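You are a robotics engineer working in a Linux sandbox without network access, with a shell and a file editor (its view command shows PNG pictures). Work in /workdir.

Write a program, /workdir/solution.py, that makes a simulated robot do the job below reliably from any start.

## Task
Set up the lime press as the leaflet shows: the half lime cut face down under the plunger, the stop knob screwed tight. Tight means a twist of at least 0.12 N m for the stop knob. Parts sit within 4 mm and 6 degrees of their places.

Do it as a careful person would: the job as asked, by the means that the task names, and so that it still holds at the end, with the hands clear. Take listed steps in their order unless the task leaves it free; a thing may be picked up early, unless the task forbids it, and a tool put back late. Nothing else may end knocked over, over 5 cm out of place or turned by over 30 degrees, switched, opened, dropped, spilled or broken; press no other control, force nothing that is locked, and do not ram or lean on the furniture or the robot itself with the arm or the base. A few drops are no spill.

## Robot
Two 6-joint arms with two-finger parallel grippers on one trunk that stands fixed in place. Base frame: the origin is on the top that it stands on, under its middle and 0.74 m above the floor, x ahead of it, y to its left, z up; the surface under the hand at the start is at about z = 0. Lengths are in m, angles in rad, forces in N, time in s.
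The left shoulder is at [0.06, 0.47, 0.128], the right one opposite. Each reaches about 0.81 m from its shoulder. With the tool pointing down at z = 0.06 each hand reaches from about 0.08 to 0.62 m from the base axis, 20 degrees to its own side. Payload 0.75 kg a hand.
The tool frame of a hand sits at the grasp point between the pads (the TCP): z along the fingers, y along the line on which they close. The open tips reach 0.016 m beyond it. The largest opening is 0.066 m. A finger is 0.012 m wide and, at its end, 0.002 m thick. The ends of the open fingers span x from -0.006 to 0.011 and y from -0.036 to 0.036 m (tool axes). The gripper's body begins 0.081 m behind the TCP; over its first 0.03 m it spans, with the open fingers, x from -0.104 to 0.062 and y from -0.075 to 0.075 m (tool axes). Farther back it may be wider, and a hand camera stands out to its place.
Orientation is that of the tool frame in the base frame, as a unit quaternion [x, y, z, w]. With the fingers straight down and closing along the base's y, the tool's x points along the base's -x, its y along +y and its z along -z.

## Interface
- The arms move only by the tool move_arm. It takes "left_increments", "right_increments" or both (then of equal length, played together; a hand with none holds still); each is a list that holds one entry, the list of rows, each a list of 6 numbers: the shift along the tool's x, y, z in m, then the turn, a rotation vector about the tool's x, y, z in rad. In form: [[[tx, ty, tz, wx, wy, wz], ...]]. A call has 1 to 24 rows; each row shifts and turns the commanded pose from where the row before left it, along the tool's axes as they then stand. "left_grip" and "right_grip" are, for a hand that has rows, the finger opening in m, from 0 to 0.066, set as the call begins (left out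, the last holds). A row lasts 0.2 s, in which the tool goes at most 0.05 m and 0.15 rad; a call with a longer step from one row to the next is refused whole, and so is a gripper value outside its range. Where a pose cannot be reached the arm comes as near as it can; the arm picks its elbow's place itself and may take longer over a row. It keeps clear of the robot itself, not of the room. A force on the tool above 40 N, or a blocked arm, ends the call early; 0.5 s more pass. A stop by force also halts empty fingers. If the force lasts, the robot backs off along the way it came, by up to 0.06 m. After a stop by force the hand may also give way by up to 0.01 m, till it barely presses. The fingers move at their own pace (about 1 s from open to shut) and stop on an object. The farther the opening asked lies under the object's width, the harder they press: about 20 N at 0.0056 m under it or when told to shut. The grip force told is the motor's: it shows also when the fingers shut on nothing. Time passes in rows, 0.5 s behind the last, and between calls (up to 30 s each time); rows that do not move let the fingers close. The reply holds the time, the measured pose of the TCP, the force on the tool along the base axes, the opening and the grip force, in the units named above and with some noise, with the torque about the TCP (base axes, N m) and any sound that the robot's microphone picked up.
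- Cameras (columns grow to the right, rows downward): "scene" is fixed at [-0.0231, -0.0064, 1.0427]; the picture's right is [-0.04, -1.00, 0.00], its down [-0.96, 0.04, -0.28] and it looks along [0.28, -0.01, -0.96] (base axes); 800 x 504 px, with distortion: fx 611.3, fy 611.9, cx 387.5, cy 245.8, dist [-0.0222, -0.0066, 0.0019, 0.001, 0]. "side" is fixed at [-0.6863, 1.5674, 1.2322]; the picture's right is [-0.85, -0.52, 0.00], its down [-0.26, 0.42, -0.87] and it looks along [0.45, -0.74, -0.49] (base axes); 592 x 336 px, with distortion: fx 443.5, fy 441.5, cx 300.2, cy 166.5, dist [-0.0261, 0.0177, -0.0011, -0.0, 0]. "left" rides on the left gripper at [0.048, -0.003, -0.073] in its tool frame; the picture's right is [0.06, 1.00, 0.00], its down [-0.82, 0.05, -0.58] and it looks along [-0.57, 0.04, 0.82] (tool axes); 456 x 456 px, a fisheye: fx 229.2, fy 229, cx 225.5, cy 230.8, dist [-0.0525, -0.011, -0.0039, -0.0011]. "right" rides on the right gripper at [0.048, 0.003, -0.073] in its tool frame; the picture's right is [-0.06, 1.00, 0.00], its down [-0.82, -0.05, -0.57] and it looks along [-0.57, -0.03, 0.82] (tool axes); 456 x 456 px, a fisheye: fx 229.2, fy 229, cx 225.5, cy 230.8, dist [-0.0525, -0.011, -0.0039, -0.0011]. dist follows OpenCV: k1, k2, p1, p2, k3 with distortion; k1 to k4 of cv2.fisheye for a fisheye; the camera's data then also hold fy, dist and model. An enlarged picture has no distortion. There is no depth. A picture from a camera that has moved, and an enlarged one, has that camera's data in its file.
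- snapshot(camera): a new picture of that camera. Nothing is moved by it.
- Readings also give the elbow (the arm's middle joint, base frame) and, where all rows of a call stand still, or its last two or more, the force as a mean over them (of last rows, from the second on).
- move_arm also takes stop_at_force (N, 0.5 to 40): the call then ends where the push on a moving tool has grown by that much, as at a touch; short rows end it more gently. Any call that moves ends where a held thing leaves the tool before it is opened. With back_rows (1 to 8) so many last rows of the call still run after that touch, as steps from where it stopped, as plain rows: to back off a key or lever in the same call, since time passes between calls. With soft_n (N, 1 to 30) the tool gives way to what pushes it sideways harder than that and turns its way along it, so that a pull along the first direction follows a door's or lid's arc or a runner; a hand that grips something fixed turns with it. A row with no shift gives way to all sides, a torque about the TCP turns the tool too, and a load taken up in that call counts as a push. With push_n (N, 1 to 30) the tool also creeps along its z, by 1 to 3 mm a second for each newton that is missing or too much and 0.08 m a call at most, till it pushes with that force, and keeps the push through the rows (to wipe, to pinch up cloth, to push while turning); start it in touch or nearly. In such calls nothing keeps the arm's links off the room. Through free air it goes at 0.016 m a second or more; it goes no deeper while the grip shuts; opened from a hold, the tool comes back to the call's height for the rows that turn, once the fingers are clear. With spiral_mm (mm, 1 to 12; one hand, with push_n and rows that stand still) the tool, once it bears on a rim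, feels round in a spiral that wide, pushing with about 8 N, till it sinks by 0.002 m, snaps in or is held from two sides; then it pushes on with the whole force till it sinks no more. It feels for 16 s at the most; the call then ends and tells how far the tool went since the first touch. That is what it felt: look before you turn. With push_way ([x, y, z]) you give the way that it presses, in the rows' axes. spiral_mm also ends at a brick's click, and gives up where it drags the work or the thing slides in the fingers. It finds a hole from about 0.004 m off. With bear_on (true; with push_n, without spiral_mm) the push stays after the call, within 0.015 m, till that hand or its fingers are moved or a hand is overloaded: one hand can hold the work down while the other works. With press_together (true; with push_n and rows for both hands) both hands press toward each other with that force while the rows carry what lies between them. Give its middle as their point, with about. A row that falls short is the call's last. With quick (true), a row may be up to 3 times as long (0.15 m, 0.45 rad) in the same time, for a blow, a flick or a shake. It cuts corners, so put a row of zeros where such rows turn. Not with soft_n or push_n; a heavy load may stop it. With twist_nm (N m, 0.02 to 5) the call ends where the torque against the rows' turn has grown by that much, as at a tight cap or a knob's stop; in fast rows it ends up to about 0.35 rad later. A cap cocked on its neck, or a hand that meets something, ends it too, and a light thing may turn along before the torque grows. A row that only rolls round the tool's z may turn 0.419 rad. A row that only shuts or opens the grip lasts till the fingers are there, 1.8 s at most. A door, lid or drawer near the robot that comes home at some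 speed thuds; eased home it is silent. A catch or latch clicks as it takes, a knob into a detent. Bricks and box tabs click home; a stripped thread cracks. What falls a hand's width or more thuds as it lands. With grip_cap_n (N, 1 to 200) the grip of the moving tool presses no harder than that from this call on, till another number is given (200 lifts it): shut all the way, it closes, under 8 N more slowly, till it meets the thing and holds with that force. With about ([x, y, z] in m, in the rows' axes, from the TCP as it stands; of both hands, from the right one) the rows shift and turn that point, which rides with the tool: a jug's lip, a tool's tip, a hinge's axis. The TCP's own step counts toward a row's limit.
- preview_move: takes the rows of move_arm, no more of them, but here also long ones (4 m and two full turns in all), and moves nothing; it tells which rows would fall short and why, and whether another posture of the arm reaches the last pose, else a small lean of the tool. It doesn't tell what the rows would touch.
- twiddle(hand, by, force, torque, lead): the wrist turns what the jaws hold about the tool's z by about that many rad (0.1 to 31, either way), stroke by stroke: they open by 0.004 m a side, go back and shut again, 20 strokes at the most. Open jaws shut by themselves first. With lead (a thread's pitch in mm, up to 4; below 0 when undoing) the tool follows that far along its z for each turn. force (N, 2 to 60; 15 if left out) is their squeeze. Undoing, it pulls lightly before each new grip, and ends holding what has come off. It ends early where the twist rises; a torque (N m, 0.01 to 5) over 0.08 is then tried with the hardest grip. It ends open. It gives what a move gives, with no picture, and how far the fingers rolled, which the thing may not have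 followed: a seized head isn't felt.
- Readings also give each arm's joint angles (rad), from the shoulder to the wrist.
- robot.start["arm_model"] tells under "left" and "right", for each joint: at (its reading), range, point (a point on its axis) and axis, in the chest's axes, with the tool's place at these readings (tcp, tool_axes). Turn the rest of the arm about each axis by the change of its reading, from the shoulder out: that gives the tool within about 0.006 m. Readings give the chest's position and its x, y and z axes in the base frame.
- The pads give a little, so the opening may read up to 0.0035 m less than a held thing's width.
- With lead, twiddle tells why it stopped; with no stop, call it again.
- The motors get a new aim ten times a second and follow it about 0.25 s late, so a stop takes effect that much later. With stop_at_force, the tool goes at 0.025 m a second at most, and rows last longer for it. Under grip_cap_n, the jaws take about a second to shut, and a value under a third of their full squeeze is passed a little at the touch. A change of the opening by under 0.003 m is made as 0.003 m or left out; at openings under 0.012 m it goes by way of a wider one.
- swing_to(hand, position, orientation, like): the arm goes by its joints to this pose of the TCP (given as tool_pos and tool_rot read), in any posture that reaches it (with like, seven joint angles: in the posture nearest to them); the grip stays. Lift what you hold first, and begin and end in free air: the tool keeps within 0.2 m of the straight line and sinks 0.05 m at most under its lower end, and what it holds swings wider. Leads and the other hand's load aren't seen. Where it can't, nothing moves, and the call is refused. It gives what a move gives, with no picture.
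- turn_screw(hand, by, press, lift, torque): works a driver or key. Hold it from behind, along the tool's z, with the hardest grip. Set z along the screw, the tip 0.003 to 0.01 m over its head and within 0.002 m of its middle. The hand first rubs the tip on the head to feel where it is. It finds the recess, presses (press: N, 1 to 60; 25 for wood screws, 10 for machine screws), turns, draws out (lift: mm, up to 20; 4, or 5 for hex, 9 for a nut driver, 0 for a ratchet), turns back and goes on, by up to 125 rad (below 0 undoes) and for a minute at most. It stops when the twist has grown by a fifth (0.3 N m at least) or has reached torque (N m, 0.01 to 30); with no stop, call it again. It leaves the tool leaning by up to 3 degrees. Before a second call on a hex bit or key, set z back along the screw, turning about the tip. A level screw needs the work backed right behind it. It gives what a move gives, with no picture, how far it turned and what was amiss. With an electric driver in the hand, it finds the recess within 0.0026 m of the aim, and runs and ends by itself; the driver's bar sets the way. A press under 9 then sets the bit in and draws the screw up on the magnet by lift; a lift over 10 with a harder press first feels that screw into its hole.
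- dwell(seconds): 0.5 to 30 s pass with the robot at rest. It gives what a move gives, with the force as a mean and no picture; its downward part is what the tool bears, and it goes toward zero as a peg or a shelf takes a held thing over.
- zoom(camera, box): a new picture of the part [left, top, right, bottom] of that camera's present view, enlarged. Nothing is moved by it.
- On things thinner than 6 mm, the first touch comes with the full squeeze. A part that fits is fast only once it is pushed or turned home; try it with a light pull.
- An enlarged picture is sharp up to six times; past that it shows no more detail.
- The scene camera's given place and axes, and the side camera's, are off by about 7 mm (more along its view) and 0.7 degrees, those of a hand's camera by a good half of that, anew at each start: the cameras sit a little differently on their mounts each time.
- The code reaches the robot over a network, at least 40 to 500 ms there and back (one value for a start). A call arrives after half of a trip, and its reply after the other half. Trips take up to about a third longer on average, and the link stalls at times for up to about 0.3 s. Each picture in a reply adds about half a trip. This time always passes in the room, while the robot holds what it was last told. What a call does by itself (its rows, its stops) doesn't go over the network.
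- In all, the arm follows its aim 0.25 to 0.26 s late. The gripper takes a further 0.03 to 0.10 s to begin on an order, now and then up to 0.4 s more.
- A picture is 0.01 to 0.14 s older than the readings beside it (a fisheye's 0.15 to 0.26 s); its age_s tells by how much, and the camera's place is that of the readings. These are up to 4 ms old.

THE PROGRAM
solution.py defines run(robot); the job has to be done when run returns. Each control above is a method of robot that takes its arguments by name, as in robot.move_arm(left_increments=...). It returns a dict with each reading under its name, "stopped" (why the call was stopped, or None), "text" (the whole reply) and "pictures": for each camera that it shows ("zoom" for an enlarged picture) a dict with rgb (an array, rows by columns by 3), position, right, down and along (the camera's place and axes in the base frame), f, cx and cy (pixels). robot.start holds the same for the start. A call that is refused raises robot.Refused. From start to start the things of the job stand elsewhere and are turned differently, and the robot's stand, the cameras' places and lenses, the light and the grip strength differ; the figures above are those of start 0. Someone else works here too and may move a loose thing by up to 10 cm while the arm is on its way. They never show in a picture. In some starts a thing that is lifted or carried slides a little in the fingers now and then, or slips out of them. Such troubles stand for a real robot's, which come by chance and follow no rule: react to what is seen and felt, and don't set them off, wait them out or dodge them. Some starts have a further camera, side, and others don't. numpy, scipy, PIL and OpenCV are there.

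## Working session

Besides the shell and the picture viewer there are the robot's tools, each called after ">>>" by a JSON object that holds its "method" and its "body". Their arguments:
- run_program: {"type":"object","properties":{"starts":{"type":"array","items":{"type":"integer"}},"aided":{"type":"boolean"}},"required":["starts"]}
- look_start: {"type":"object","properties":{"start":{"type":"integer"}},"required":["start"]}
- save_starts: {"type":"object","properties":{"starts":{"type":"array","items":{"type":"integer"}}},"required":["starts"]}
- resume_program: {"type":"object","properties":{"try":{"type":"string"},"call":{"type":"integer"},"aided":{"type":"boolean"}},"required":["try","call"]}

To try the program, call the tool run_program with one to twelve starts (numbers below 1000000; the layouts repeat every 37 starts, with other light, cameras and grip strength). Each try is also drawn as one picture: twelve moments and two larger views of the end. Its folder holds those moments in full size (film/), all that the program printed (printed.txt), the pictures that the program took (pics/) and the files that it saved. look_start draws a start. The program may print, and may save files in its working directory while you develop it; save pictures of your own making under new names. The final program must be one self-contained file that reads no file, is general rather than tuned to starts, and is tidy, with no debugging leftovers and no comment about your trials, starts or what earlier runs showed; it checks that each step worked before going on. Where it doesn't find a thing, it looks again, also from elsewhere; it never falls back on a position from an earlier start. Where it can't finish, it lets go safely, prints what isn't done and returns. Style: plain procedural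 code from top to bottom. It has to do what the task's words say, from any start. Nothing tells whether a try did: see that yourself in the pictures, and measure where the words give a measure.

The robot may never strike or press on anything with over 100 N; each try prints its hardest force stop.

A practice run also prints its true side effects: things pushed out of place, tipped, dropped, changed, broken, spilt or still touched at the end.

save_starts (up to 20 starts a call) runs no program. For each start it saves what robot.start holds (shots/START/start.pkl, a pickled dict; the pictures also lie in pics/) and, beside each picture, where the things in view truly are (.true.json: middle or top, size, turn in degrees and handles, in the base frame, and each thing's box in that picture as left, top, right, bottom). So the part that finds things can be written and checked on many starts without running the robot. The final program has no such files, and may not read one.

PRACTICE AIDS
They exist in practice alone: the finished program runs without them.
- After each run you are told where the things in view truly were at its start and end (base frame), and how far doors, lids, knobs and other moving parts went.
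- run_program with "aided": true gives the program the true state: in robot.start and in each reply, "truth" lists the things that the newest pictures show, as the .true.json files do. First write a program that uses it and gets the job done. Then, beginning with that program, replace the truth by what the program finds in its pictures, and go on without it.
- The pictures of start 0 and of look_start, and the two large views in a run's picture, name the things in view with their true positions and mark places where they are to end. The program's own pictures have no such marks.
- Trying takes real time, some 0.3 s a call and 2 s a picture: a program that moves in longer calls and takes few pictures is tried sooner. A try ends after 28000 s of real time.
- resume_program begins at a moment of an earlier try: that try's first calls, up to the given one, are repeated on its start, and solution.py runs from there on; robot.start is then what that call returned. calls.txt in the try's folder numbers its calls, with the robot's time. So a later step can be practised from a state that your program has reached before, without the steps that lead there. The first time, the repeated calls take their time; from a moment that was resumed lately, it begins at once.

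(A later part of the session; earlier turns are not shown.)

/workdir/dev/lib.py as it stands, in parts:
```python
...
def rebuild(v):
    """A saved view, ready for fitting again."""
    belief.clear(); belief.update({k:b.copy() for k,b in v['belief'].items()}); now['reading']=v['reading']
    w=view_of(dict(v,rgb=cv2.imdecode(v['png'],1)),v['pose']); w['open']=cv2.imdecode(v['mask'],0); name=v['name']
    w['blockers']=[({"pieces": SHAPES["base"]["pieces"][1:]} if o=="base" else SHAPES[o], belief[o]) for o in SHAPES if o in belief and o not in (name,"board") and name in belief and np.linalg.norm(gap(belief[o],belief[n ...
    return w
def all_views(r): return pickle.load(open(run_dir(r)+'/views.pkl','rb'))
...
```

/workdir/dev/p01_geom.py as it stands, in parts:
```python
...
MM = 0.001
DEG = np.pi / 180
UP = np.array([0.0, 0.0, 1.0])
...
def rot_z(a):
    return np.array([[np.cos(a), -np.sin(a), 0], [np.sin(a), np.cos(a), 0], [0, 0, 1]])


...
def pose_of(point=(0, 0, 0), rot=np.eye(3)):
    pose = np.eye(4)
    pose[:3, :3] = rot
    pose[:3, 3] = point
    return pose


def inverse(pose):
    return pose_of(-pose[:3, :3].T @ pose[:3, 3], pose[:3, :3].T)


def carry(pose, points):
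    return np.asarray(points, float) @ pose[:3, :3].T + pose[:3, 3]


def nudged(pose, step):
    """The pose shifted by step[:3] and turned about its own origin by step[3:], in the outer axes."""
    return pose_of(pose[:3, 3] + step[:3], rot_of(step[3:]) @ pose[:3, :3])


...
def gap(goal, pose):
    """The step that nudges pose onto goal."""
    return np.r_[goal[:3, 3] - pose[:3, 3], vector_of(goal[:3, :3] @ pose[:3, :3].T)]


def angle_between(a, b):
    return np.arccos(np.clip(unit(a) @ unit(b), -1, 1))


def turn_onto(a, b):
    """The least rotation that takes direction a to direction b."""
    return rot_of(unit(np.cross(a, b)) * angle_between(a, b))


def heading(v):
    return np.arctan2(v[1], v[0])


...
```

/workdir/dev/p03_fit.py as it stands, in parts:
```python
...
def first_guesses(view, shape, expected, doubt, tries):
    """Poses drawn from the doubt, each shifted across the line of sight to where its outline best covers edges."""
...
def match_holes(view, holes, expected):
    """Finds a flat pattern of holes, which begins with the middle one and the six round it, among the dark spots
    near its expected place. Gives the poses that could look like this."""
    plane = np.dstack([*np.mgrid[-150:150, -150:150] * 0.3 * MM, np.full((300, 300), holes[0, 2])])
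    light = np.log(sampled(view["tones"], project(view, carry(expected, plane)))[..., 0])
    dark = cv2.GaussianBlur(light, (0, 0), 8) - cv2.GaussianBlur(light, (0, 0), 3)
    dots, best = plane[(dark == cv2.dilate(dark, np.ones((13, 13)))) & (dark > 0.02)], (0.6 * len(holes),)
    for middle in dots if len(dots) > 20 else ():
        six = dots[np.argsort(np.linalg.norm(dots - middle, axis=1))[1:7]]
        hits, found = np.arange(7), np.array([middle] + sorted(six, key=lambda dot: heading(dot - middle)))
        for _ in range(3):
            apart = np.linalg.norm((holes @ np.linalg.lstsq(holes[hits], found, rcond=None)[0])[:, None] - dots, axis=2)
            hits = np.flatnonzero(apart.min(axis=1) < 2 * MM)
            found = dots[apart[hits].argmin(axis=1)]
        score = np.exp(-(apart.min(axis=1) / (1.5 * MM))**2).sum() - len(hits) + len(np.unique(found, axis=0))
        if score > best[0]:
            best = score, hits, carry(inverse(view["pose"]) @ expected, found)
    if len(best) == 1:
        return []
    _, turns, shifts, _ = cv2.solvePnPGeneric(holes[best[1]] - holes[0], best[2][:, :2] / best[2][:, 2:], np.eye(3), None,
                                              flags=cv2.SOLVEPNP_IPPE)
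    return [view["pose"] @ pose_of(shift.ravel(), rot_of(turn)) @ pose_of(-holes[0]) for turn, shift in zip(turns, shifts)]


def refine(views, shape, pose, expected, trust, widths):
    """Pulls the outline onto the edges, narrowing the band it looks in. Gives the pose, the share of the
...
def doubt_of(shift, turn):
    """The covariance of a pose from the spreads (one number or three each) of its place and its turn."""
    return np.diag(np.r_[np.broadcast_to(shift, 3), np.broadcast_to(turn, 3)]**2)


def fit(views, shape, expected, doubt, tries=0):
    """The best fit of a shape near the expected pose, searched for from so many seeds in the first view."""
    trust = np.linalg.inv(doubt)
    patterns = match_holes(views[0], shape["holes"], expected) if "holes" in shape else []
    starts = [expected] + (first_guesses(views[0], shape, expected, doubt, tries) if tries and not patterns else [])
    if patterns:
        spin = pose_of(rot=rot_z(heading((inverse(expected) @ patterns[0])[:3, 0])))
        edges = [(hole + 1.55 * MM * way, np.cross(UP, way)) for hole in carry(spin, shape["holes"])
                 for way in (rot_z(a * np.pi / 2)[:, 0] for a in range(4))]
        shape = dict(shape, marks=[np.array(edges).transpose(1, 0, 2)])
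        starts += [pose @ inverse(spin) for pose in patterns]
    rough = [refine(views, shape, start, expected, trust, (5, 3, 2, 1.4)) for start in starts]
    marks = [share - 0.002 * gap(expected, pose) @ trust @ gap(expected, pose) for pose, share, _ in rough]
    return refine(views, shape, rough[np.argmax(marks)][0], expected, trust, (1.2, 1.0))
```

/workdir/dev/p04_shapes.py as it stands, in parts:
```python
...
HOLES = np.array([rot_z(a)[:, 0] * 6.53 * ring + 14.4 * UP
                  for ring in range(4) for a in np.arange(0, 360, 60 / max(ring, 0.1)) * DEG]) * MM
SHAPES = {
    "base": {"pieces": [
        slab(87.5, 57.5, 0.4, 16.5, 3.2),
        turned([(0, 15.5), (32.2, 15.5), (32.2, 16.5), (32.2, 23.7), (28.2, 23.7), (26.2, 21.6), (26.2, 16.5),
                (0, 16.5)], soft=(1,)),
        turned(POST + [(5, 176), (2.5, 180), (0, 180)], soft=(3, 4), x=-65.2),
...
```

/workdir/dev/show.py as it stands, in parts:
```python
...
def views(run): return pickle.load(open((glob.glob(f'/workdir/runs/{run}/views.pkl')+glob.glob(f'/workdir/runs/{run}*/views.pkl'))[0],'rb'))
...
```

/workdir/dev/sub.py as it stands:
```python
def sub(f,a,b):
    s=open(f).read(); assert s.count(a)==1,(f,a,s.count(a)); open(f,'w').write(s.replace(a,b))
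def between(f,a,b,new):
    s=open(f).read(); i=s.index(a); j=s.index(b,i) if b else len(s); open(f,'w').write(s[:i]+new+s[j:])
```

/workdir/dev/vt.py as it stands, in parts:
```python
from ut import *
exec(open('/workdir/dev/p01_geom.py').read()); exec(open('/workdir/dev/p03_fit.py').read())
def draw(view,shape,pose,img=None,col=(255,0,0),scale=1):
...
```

View /workdir/pics/a.png

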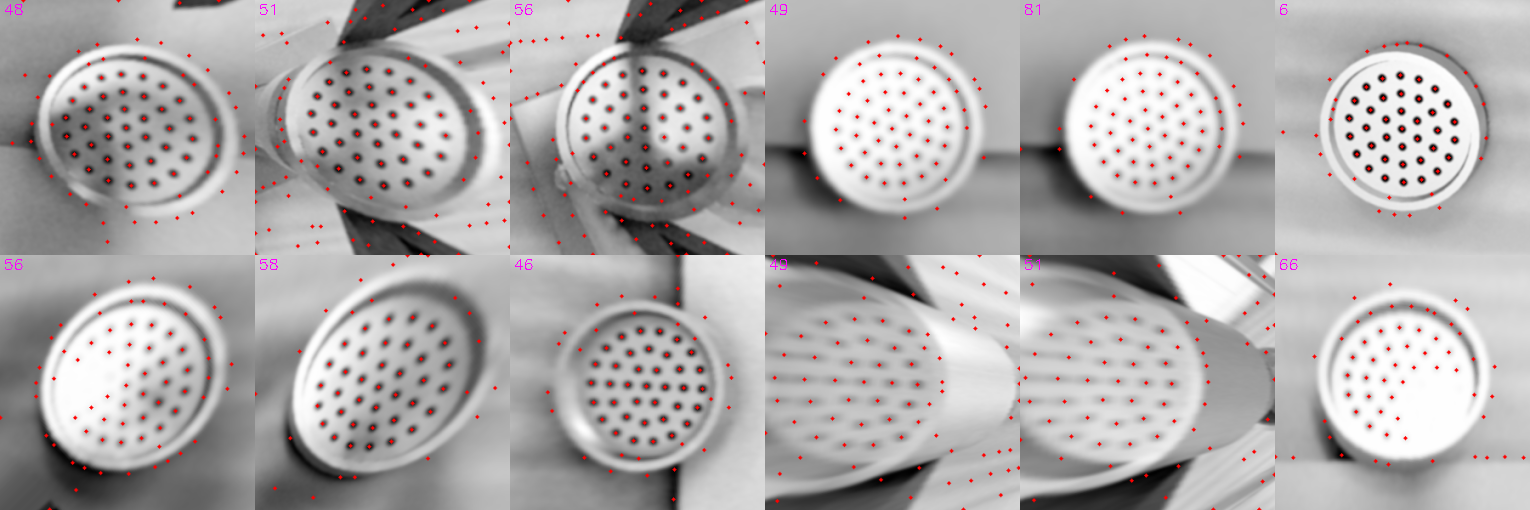

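```bash
cd /workdir/dev && python3 - <<'E'
from sub import *
between('p03_fit.py','def fit(',None,'''def fit(views, shape, expected, doubt, tries=0):
    """The best fit of a shape near the expected pose, searched for from so many seeds in the first view."""
    trust, rough = np.linalg.inv(doubt), []
    for pose in match_holes(views[0], shape["holes"], expected) if "holes" in shape else ():
        spin = pose_of(rot=rot_z(heading(turn_onto(pose[:3, 2], expected[:3, 2]) @ pose[:3, 0] @ expected[:3, :3])))
        edges = [(hole + 1.55 * MM * way, np.cross(UP, way)) for hole in carry(spin, shape["holes"])
                 for way in (rot_z(a * np.pi / 2)[:, 0] for a in range(4))]
        pierced = dict(shape, marks=[np.array(edges).transpose(1, 0, 2)])
        rough.append((*refine(views, pierced, pose @ inverse(spin), expected, trust, (1.2, 1.2))[:2], pierced))
    if not any(share > 0.7 for _, share, _ in rough):
        for pose in [expected] + (first_guesses(views[0], shape, expected, doubt, tries) if tries else []):
            rough.append((*refine(views, shape, pose, expected, trust, (5, 3, 2, 1.4))[:2], shape))
    marks = [share - 0.002 * gap(expected, pose) @ trust @ gap(expected, pose) for pose, share, _ in rough]
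    pose, _, shape = rough[np.argmax(marks)]
    return refine(views, shape, pose, expected, trust, (1.2, 1.0))
''')
sub('p03_fit.py','(0.6 * len(holes),)','(0.55 * len(holes),)')
E
cat > t4.py <<'E'
from lib import *
import time
S=SHAPES['strainer']; rng=np.random.default_rng(1); D=doubt_of((6*MM,6*MM,5*MM),(12*DEG,12*DEG,6*DEG))
for r in ['029_start30','029_start1','029_start2','029_start5','029_start6','029_start7','029_start11','029_start8']:
    V=all_views(r); out=[]; t0=time.time(); n=0
    for k,v in enumerate(V):
        if v['name']!='strainer' or 'strainer' not in v['truth'] or (v['held']['right'] or ['strainer'])[0]!='strainer' or len(out)>13: continue
        w=rebuild(v); e=nudged(v['found'],rng.multivariate_normal(np.zeros(6),D)*0.7)
        m=match_holes(w,HOLES,e); p,s,_=fit([w],S,e,D,30); n+=1
        out.append('%d%s%s %.2f %.0f/%.0f'%(k,v['camera'][0],'' if m else '-',s,angle_between(p[:3,2],UP)/DEG,v['truth']['strainer']['tilt']))
    print(r[4:],'%.2fs'%((time.time()-t0)/n),' | '.join(out))
E
python3 t4.py; ./L 029_start5 0 60 "strainer|find|travel" | cut -c1-130 | head -20
```

```text
start30 0.17s 6s 0.79 21/21 | 46r 0.85 19/21 | 48r 0.87 20/21 | 49r 0.89 20/19 | 50r- 0.71 18/19 | 51r- 0.55 3/14 | 52r 0.90 14/14 | 56r 0.85 13/13 | 57r 0.85 13/13 | 61r 0.83 15/16 | 62r 0.83 16/16
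start1 0.12s 6s 0.82 1/0 | 50r 0.88 1/0 | 52r 0.85 0/0 | 53r 0.88 0/0 | 54r 0.91 1/2 | 58r 0.90 0/1 | 62r 0.91 0/0 | 67r 0.87 1/0
start2 0.12s 6s 0.84 1/0 | 49r 0.81 1/0 | 51r 0.85 1/0 | 52r 0.88 0/0 | 53r 0.85 0/0 | 57r 0.84 0/0 | 61r 0.85 1/0 | 65r 0.85 1/1 | 69r 0.85 0/0 | 73r 0.84 1/1 | 79s 0.84 0/0 | 81r 0.78 5/0 | 83r 0.85 0/0 | 84r- 0.85 0/0
start5 0.18s 6s 0.78 4/4 | 7s- 0.26 34/4 | 8s- 0.18 15/4 | 10r- 0.39 20/4 | 11r- 0.60 32/4 | 12r- 0.29 22/4 | 13r- 0.44 6/4 | 14r- 0.24 39/4 | 15r- 0.30 23/4 | 16r- 0.40 39/4 | 56s 0.80 4/4 | 58r 0.92 18/4 | 60r 0.86 2/4 | 61r 0.85 3/4
start6 0.13s 6s 0.78 1/0 | 53r 0.86 5/0 | 55r 0.87 0/0 | 56r 0.87 1/0 | 57r 0.86 1/1 | 61r 0.86 1/1 | 65r 0.86 0/0 | 70r 0.90 1/0
start7 0.18s 6s 0.82 1/0 | 56r- 0.83 4/0 | 58r- 0.86 1/0 | 59r- 0.49 16/0 | 60r 0.88 0/0 | 61r 0.84 0/0 | 65r 0.83 0/1 | 69r 0.84 0/0 | 74r 0.89 0/0
start11 0.14s 6s 0.81 3/4 | 66r- 0.65 5/4 | 68r 0.85 4/4 | 69r 0.90 4/4 | 72s 0.80 1/0 | 74r 0.88 1/0 | 76r 0.84 1/0 | 77r 0.90 0/0 | 78r 0.92 1/0 | 82r 0.93 0/0 | 86r 0.91 0/0 | 91r 0.93 0/0
start8 0.21s 6s 0.83 26/26 | 46r 0.85 26/26 | 48r 0.88 26/26 | 49r- 0.61 30/25 | 50r- 0.62 30/25 | 51r- 0.71 4/4 | 52r- 0.70 4/4 | 56r 0.75 0/0 | 61r 0.89 0/0
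 10.2 #6 c13 fit scene strainer share 0.49 n 372 step [-1.9 -3.4 -7.9] [8.8 -12.1 0. ] | vs truth [-5.8 -3.8 -7.4] tilt 14.9/4.0
 10.2 #7 c14 fit scene strainer share 0.22 n 344 step [-15.3 -2.6 -5.4] [-4. 29. 0.1] | vs truth [557.1 -194.9 -7.5] tilt 29.3/4.0
 10.2 #8 c15 fit scene strainer share 0.17 n 380 step [-2.3 -14.2 1.9] [11.1 -16.8 0. ] | vs truth [567.1 153.1 0.3] tilt 20.2/4.0
 28.3 c17 travel True miss [0.7 0.1 0. ] [-0. -0.1 0.1] at [274. -336.7 269.4] F [0.8, -0.8, 3.2] 
 28.3 #10 c19 fit strainer share 0.46 n 87 step [2.3 -1.2 3.7] [-13.8 4.6 -0. ] | vs truth [525. 693.9 2.5] tilt 14.5/4.0
 28.3 #11 c20 fit strainer share 0.41 n 204 step [3.6 -8.1 -16.7] [-5.9 27. 0. ] | vs truth [503.6 181.7 -18.7] tilt 27.6/4.0
 28.3 #12 c21 fit strainer share 0.20 n 218 step [0. -18. -23.] [8.8 16.4 -0. ] | vs truth [520.5 47.6 -24.5] tilt 18.6/4.0
 36.5 c22 travel True miss [0.4 0.2 1.7] [0.2 -0.1 0. ] at [302.8 -307.6 241.7] F [0.6, 0.2, 3.0] 
 36.5 #13 c24 fit strainer share 0.43 n 55 step [-0.5 -2.3 -35.5] [2.3 3.9 -0.1] | vs truth [552.1 74.4 -36.5] tilt 4.6/4.0
 36.5 #14 c25 fit strainer share 0.25 n 329 step [11. -4. 59.2] [11.3 -18. -0.4] | vs truth [274.2 435.3 57.6] tilt 21.3/4.0
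 36.5 #15 c26 fit strainer share 0.31 n 261 step [0.7 1.8 -26.1] [-1.3 13. -0.1] | vs truth [268.8 593. -27.3] tilt 13.0/4.0
 47.9 c28 travel True miss [-1. 0.6 -1.2] [0.1 0. 0.1] at [264.2 -401.5 270.6] F [1.5, 0.4, -3.3] 
 47.9 #16 c30 fit strainer share 0.61 n 194 step [-1.2 8.9 -18.3] [-5.5 35.3 0.1] | vs truth [508. 30.7 -21. ] tilt 35.8/4.0
 47.9 c30 find True (18s)
 57.5 c32 travel True miss [0.5 -0.8 0. ] [-0.3 -0.3 -0.3] at [237.5 -94.5 310.3] F [-3.3, -7.9, -5.1] 
```

```bash
cd /workdir/dev && ./L 029_start2 245 300 "settle|travel|bring|put_back|look_at" | cut -c1-140 | head -18; echo; ./L 029_start2 735 830 "knob|settle|put_back" | cut -c1-150 | head -40
```

```text
 249.1 c98 look_at_held True tip in part [-0.1 -0.3 8.7] tilt 9.7 roll 0.6 
 264.7 c101 travel True miss [1.5 -1. -3.7] [-0.5 0.1 -0.3] at [326.7 13.4 135.8] F [1.6, 2.5, 3.1] 
 264.7 c102 look_at_held True tip in part [-0.3 -0.1 9.9] tilt 9.9 roll 0.6 
 270.8 c104 settle True miss [0.3 -0.8 1.6] [0.3 0.2 -0.3] at [327.7 13.7 121.5] F [0.2, -0.3, 2.9] 
 270.8 c105 look_at_held True tip in part [-0.3 -0.1 9.9] tilt 9.8 roll 0.6 
 277.2 c107 settle True miss [1.4 -0.7 2.2] [0.3 0.2 -0.1] at [326.6 13.6 121. ] F [3.5, 4.7, 2.9] 
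 277.2 c108 look_at_held True tip in part [-0.2 -0.1 9.9] tilt 9.9 roll 0.8 
 283.2 c110 settle False miss [1.1 0.7 4.2] [0.3 -0.2 -0.3] at [326.9 12. 119.1] F [2.9, 4.6, 1.8] 
 283.2 c111 look_at_held True tip in part [-0.3 -0.1 9.9] tilt 9.9 roll 0.7 
 289.4 c113 settle False miss [2.6 -0.8 2.3] [0.1 0. -0.3] at [325.5 13.6 121. ] F [3.2, 5.4, 1.9] 
 289.4 c114 look_at_held True tip in part [-0.2 -0.2 10. ] tilt 9.8 roll 0.7 
 295.6 c116 settle False miss [2.5 0.5 6.8] [0.6 -0.1 -0.2] at [325.5 12.1 116.7] F [3.8, 7.0, 1.7] 
 295.6 c117 look_at_held True tip in part [-0.2 -0.2 10. ] tilt 9.8 roll 0.6 
 295.6 c117 bring strainer (6s)

 739.4 #177 c285 fit knob share 0.84 n 42 step [-0.5 0.7 -0.2] [-0. -0. -0.] | vs truth [-4.2 0.6 -0.3] tilt 0.0/0.0
 739.4 #178 c286 fit knob share 0.93 n 86 step [0.7 -0.2 -0.5] [-0.1 -0.2 -0. ] | vs truth [-3.6 0.4 -0.6] tilt 0.2/0.0
 739.4 c286 best_grip knob cost 1.04 tilt 35 az -66 
 745.6 #180 c288 fit knob share 0.01 n 62 step [-0.1 0.1 -0. ] [-0. 0. -0.] | vs truth [-46.9 -65.2 -0. ] tilt 0.0/0.0
 745.6 c288 pick knob False (4s)
 745.6 c288 set_in_place knob False (4s)
 778.6 #183 c299 fit scene knob share 0.94 n 76 step [-3.7 2.2 -3.1] [-0. -0.3 -0. ] | vs truth [-3.8 0.2 -3.1] tilt 0.3/0.0
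 778.6 c299 take_stock knob True (5s)
 778.6 c299 is_seated knob False miss [-39.2 -317.8 -168.3] tilt 0.0 
 782.4 c300 best_grip knob cost 1.12 tilt 35 az -246 
 793.2 #185 c303 fit knob share 0.94 n 42 step [0.4 1.7 -0. ] [0. -0. 0.] | vs truth [-4.5 3.2 -0.1] tilt 0.1/0.0
 793.2 #186 c304 fit knob share 0.96 n 93 step [-0.2 0.3 0. ] [0.3 0. -0. ] | vs truth [-4.7 3.4 -0. ] tilt 0.3/0.0
 793.2 c304 best_grip knob cost 1.07 tilt 35 az -246 
 799.3 #188 c306 fit knob share 0.91 n 60 step [0.3 0.1 -0.1] [0. -0. -0.] | vs truth [-4.5 3.5 -0.1] tilt 0.0/0.0
 799.3 #189 c307 fit knob share 0.87 n 136 step [-0.2 0.1 0.2] [0.3 0. -0. ] | vs truth [-4.6 3.5 0.2] tilt 0.3/0.0
 805.2 c309 settle True miss [0.3 0.3 1.8] [-0. -0.1 0. ] at [343.2 -263.7 68.8] F [1.9, -0.7, 3.7] 
 809.4 c311 settle True miss [-0. 1. 0.4] [0. -0.1 0.3] at [343.5 -264.3 35.1] F [-2.4, -1.0, 2.7] 
 816.7 #190 c315 fit knob share 0.86 n 53 step [-0.1 0.6 -0.6] [-0.3 -0.1 0. ] | vs truth [-5.3 4.6 -0.9] tilt 0.5/0.0
 816.7 #191 c316 fit knob share 0.80 n 105 step [-0.4 0.1 0.2] [0.6 0.1 -0. ] | vs truth [-5.7 4.6 -0.7] tilt 0.2/0.0
 816.7 c316 pick knob True (4s)
```

```bash
cd /workdir/dev && ./L 029_start11 430 496 . | grep -v "fit right base\|board" | cut -c1-150 | head -40
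```

```text
 431.0 c181 glide True miss [0.2 1.3 0.9] [0.6 -0.2 0.5] at [317.9 -321.8 63.7] F [0.1, -0.1, -5.8] 
 431.0 #98 c182 fit lime share 0.82 n 62 step [-0.2 0.4 1.8] [0. 0. -0.] | vs truth [2.6 0.8 0.4] tilt 0.6/0.0
 431.0 c182 look_at_held True tip in part [-0. 0.7 2.9] tilt 5.1 roll 0.0 
 431.0 #99 c183 fit lime share 0.52 n 113 step [-0.2 -0. 0.1] [0.1 0. -0. ] | vs truth [2.4 0.7 0.5] tilt 0.5/0.0
 431.0 #100 c183 fit lime share 0.51 n 111 step [-0.2 -0.1 0.2] [0.1 0. -0. ] | vs truth [2.4 0.7 0.6] tilt 0.5/0.0
 431.0 c183 look_at_held True tip in part [0.2 0.7 2.8] tilt 5.0 roll -0.0 
 431.0 c183 pick lime True (5s)
 431.0 STOPPED move_arm stopped in row 10 (right hand): the held thing left the tool
 436.6 c184 travel False miss [-101.5 270.3 26.2] [0.9 -0.2 6.2] at [303.5 -206.5 111.4] F [-3.2, -3.8, -0.6] 
 436.6 c184 bring lime 
 438.4 c185 set_fingers 54.0 -> 54.0 F 0.0 
 441.0 c186 glide True miss [-1. -0.9 -4. ] [-0.5 0.7 0.2] at [305.6 -204.6 150.4] F [1.2, 1.1, -4.1] 
 441.0 c186 let_go 
 441.0 c186 put_back 
 441.0 c186 set_in_place lime False (7s)
 441.8 c187 anchor 
 449.2 c189 travel True miss [0.5 1.2 0.5] [0.3 -0.3 -0.1] at [299.5 -431.2 379.5] F [0.2, 0.5, -3.1] 
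 450.0 c190 anchor 
 450.0 #101 c191 fit scene base share 0.79 n 205 step [0.5 0.6 0.1] [0. 0. 0.1] | vs truth [0.8 1.6 -0.4] tilt 0.0/0.0
 458.2 c193 travel True miss [1.4 0.3 2.3] [0.4 -0.3 -0.1] at [204.6 -8.5 236.6] F [-4.9, -9.8, -3.5] 
 458.2 #102 c194 fit base share 0.81 n 273 step [0.1 -0.5 -0.4] [-0.1 -0. -0.1] | vs truth [0.9 1.3 -0.9] tilt 0.1/0.0
 465.6 c196 travel True miss [-0.1 1.7 -1.1] [0.1 0.3 0.2] at [300.1 -431.7 381.1] F [4.9, 1.5, 4.8] 
 466.4 c197 anchor 
 466.4 #103 c199 fit scene lime share 0.81 n 128 step [-0. -0.3 -0.8] [3.3 9.9 0. ] | vs truth [10.1 -4. -1.5] tilt 10.5/180.0
 466.4 c199 find True 
 466.4 c199 take_stock lime True (4s)
 466.4 c199 is_seated lime False miss [120.8 -247.4 -88.9] tilt 0.1 
 469.3 c200 set_fingers 65.0 -> 65.0 F 0.1 
 469.3 c200 best_grip lime cost 3.14 tilt 5 az 78 
 476.1 c201 travel True miss [0.2 0.4 1.6] [0.5 -0.2 -0.2] at [322.9 -183.9 117.9] F [-0.5, 0.2, 2.9] 
 476.1 #105 c202 fit lime share 0.74 n 40 step [-3.9 10.3 0.2] [0. 0. -0.1] | vs truth [5.2 6.6 -0.3] tilt 0.1/180.0
 476.1 #106 c203 fit lime share 0.34 n 138 step [0. 0.3 0.5] [0.1 -0.1 -0. ] | vs truth [5.4 6.6 0.1] tilt 0.1/180.0
 476.1 c203 best_grip lime cost 3.05 tilt 5 az 78 
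 480.4 c204 travel True miss [-0.3 0.2 0.3] [-0. -0. -0.1] at [319.5 -173.6 64.2] F [0.9, 0.0, 3.3] 
 480.4 #108 c205 fit lime share 0.72 n 64 step [-1.4 1.4 0.1] [-0. -0. -0.] | vs truth [4. 7.7 -0.4] tilt 0.0/180.0
 480.4 #109 c206 fit lime share 0.42 n 155 step [-0.2 -0.5 1.4] [0.1 -0.1 -0. ] | vs truth [3.9 7. 0.9] tilt 0.1/180.0
 482.9 c207 settle True miss [0.2 -0.1 0.9] [-0.2 0.1 0.2] at [317.8 -172. 63.6] F [0.1, 0.0, 2.5] 
 484.9 c208 glide True miss [1.1 -0.3 0.5] [0.1 -0.2 0.3] at [316.9 -171.8 35. ] F [0.3, 2.0, 3.0] 
 486.2 c209 glide True miss [-0.1 0.7 0.5] [-0.1 -0. -0.1] at [318. -172.8 29. ] F [1.1, 1.8, 3.3] 
 486.2 c209 settle True miss [-0.1 0.7 0.5] [-0.1 -0. -0.1] at [318. -172.8 29. ] F [1.1, 1.8, 3.3] 
```

```bash
cd /workdir/dev && wc -l p*.py && cat build.py x_debug.py sub.py resume.py && cat L
```

```text
   77 p01_geom.py
   52 p02_arm.py
  300 p03_fit.py
   45 p04_shapes.py
  111 p05_belief.py
   87 p06_move.py
   92 p07_room.py
  226 p08_see.py
  106 p09_travel.py
   61 p10_survey.py
  241 p11_handle.py
  106 p12_knob.py
   37 p13_run.py
   31 plan0.py
   51 plan1.py
 1623 total
import sys,glob
parts=sorted(glob.glob('/workdir/dev/p[0-9]*_*.py'))
src=''.join(open(p).read() for p in parts)
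for extra in sys.argv[1:]: src+='\n\n'+open(extra).read()
open('/workdir/solution.py','w').write(src)
print(len(src.split('\n')),'lines')
import pickle, time as _time, traceback
np.set_printoptions(precision=1, suppress=True, linewidth=200)
DBG = {"n": 0, "truth": {}, "log": [], "views": [], "depth": 0}
def say(*a):
    DBG["log"].append("%6.1f " % now["reading"]["time"] + " ".join(str(x) for x in a))
def _truth(name):
    t = DBG["truth"].get(name)
    return None if t is None else np.array(t["centre"])
class Spy:
    def __init__(self, robot):
        self.robot, self.start, self.Refused = robot, robot.start, robot.Refused
    def __getattr__(self, call):
        def go(**kw):
            DBG["n"] += 1
            try:
                r = getattr(self.robot, call)(**kw)
            except self.Refused as e:
                say("REFUSED", call, e); raise
            for t in r.get("truth") or []: DBG["truth"][t["name"].split()[-1]] = t
            if r.get("stopped"): say("STOPPED", call, r["stopped"])
            for k in r:
                if "out of reach" in k: say("STOPPED short", k[:5], r[k][-110:])
            if call in ("twiddle",) or "sound" in r: say("TEXT", call, {k: v for k, v in r.items() if k not in now["reading"] or k == "sound"}, r["text"][:300])
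            return r
        return go
_fit = fit
def fit(views, shape, expected, doubt, tries=0):
    pose, share, info = _fit(views, shape, expected, doubt, tries)
    name = next((n for n, s in SHAPES.items() if s is shape), "other")
    v = views[0]
    if "camera" in v:
        g = gap(pose, expected); k = len(DBG["views"])
        tr = _truth(name); extra = ""
        if tr is not None:
            t = DBG["truth"][name]
            extra = "| vs truth %s tilt %.1f/%.1f" % ((carry(pose, [0, 0, t["size"][2] / 2]) - tr) / MM, angle_between(pose[:3, 2], UP) / DEG, t["tilt"])
        px = trace(v, shape, pose)[0]
        say("#%d c%d fit %s %s share %.2f n %d step %s %s" % (k, DBG["n"], v["camera"], name, share, len(px), g[:3] / MM, g[3:] / DEG), extra)
        if "png" not in v: v["png"] = cv2.imencode(".png", v["rgb"])[1]; v["mask"] = cv2.imencode(".png", v["open"])[1]
        DBG["views"].append(dict({a: b for a, b in v.items() if a not in ("tones", "open", "rgb", "blockers")}, name=name, expected=expected, doubt=doubt,
            found=pose, share=share, px=px, tries=tries, belief={n: b.copy() for n, b in belief.items()}, truth=dict(DBG["truth"]),
            held={h: a.get("held") for h, a in arms.items()}, tool={h: true_tool(h) for h in arms}, reading={a: b for a, b in now["reading"].items() if a not in ("pictures", "truth")}))
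    return pose, share, info
_send = send
def send(hand, commands, **options):
    rec = dict(hand=hand, c0=arms[hand]["command"].copy(), q0=joints(hand), commands=np.array(commands), trim=arms[hand]["trim"].copy(), options=options, held=arms[hand]["held"] and arms[hand]["held"][0], n=DBG["n"])
    r = _send(hand, commands, **options)
    rec.update(q1=joints(hand), raw=now["reading"][hand + "_joint angles"], rot=now["reading"][hand + "_tool_rot"], pos=now["reading"][hand + "_tool_pos"], W=np.r_[now["reading"][hand + "_force"], now["reading"][hand + "_ft_torque"]], ok=r, aim=DBG.pop("aim", None))
    DBG.setdefault("moves", []).append(rec)
    return r
_follow = follow
def follow(hand, path, touching=False, **options):
    DBG["aim"] = (np.array(path), touching)
    return _follow(hand, path, touching, **options)
def _wrap(fname):
    f = globals()[fname]
    def g(*a, **k):
        t0 = _time.process_time(); r = f(*a, **k)
        words = [x for x in a if isinstance(x, str)]
        extra = ""
        if fname in ("settle", "glide", "travel"):
            m = gap(a[1], true_tool(a[0])); extra = "miss %s %s at %s F %s" % (m[:3] / MM, m[3:] / DEG, true_tool(a[0])[:3, 3] / MM, now["reading"][a[0] + "_force"])
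        if fname == "set_fingers": extra = "%.1f -> %.1f F %.1f" % (a[1] / MM, opening(a[0]) / MM, now["reading"][a[0] + "_gripper_force"])
        if fname == "best_grip": extra = "cost %.2f tilt %.0f az %.0f" % (r[0], angle_between(r[1][:3, 2], -UP) / DEG, heading((belief[a[1]] @ r[1])[:3, 1]) / DEG - 90)
        if fname == "look_at_held" and r:
            G = inverse(arms[a[1]]["held"][1]); extra = "tip in part %s tilt %.1f roll %.1f" % (carry(G, [0, 0, 0.015]) / MM, angle_between(G[:3, 2], -UP) / DEG, np.arcsin(G[2, 1]) / DEG)
        if fname == "calibrate": extra = "offsets %s" % (belief[a[0]] / DEG)
        if fname == "is_seated": extra = "miss %s tilt %.1f" % ((belief[a[0]][:3, 3] - seat_of(a[0])[:3, 3]) / MM, angle_between(belief[a[0]][:3, 2], UP) / DEG)
        if fname in ("wring", "twist"): extra = "%.3f q5 %.2f lag %.3f tool %s" % (r, joints(a[0])[5], arms[a[0]]["command"][5] - joints(a[0])[5], true_tool(a[0])[:3, 3] / MM)
        if fname == "screwing_plan": extra = "%s %.0f" % (r[0], r[1] / DEG)
        if fname == "grip_knob": extra = "bottom %.1f base %s %.1f" % (belief["knob"][2, 3] / MM, belief["base"][:2, 3] / MM, heading(belief["base"][:3, 0]) / DEG)
        say("c%d" % DBG["n"], fname, *words, r if isinstance(r, (bool, np.bool_)) else "", extra, "(%.0fs)" % (_time.process_time() - t0) if _time.process_time() - t0 > 3 else "")
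        return r
    globals()[fname] = g
for _f in "settle glide travel set_fingers best_grip look_at_held calibrate is_seated pick bring find face_threaded_post set_in_place take_stock start_on_thread see_in_place grip_knob wring twist screwing_plan put_back tighten anchor let_go".split():
    if _f in globals(): _wrap(_f)
_job = globals().get("job") or run
def run(robot):
    try:
        _job(Spy(robot))
    except Exception:
        print(traceback.format_exc()[-400:]); say(traceback.format_exc())
    open("debug.txt", "w").write("\n".join(DBG["log"]) + "\n")
    pickle.dump(DBG["views"], open("views.pkl", "wb")); pickle.dump(DBG.get("moves"), open("moves.pkl", "wb"))
def checkpoint(tag):
    pickle.dump((DBG["n"] + DBG.get("base", 0), belief, spread, arms, (now["room"], now["placed"])), open("cp_%s.pkl" % tag, "wb"))
    say("CHECKPOINT", tag, DBG["n"] + DBG.get("base", 0))
def restore(robot, blob):
    import base64
    n, b, s, a, room = pickle.loads(base64.b64decode(blob))
    belief.update(b); spread[:] = s; arms.update(a); DBG["base"] = n
    now.update(robot=robot, reading=robot.start if "time" in robot.start else robot.dwell(seconds=0.5), room=room[0], placed=room[1])
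def sub(f,a,b):
    s=open(f).read(); assert s.count(a)==1,(f,a,s.count(a)); open(f,'w').write(s.replace(a,b))
def between(f,a,b,new):
    s=open(f).read(); i=s.index(a); j=s.index(b,i) if b else len(s); open(f,'w').write(s[:i]+new+s[j:])
"""resume.py RUN TAG BODY.py : builds a solution that restores a checkpoint and runs BODY's later(robot)"""
import sys,glob,base64,pickle,os
f=(glob.glob(f'/workdir/runs/{sys.argv[1]}/cp_{sys.argv[2]}.pkl')+glob.glob(f'/workdir/runs/{sys.argv[1]}*/cp_{sys.argv[2]}.pkl'))[0]
raw=open(f,'rb').read()
open('/tmp/r.py','w').write(open(sys.argv[3]).read()+'\ndef job(robot):\n    restore(robot, %r)\n    later(robot)\n'%base64.b64encode(raw))
os.system('python3 /workdir/dev/build.py /tmp/r.py /workdir/dev/x_debug.py'); print('try',f.split('/')[-2],'call',pickle.loads(raw)[0])
#!/bin/bash
# L run [from_time to_time [all]]
f=$(ls -d /workdir/runs/$1 /workdir/runs/$1* 2>/dev/null | head -1)/debug.txt
if [ -z "$2" ]; then grep -E "STOPPED|REFUSED|TEXT|CHECKPOINT|False|is_seated.*True|screwing_plan|wring|Error" $f | grep -vE " settle |is_seated.*False.*miss \[ *-?[0-9]{2,}" | sed -e 's/(the readings are.*//; s/; the commanded.*//; s/ right / /' | cut -c1-130
else awk -v a=$2 -v b=$3 '$1+0>=a && $1+0<=b' $f | { if [ -z "$4" ]; then grep -vE " glide | twist | fit right board"; else grep -E "$4"; fi; } | sed -e 's/(the readings are.*//; s/; the commanded.*//; s/ right / /; s/  */ /g; s/\[ /[/g' | cut -c1-170; fi
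```

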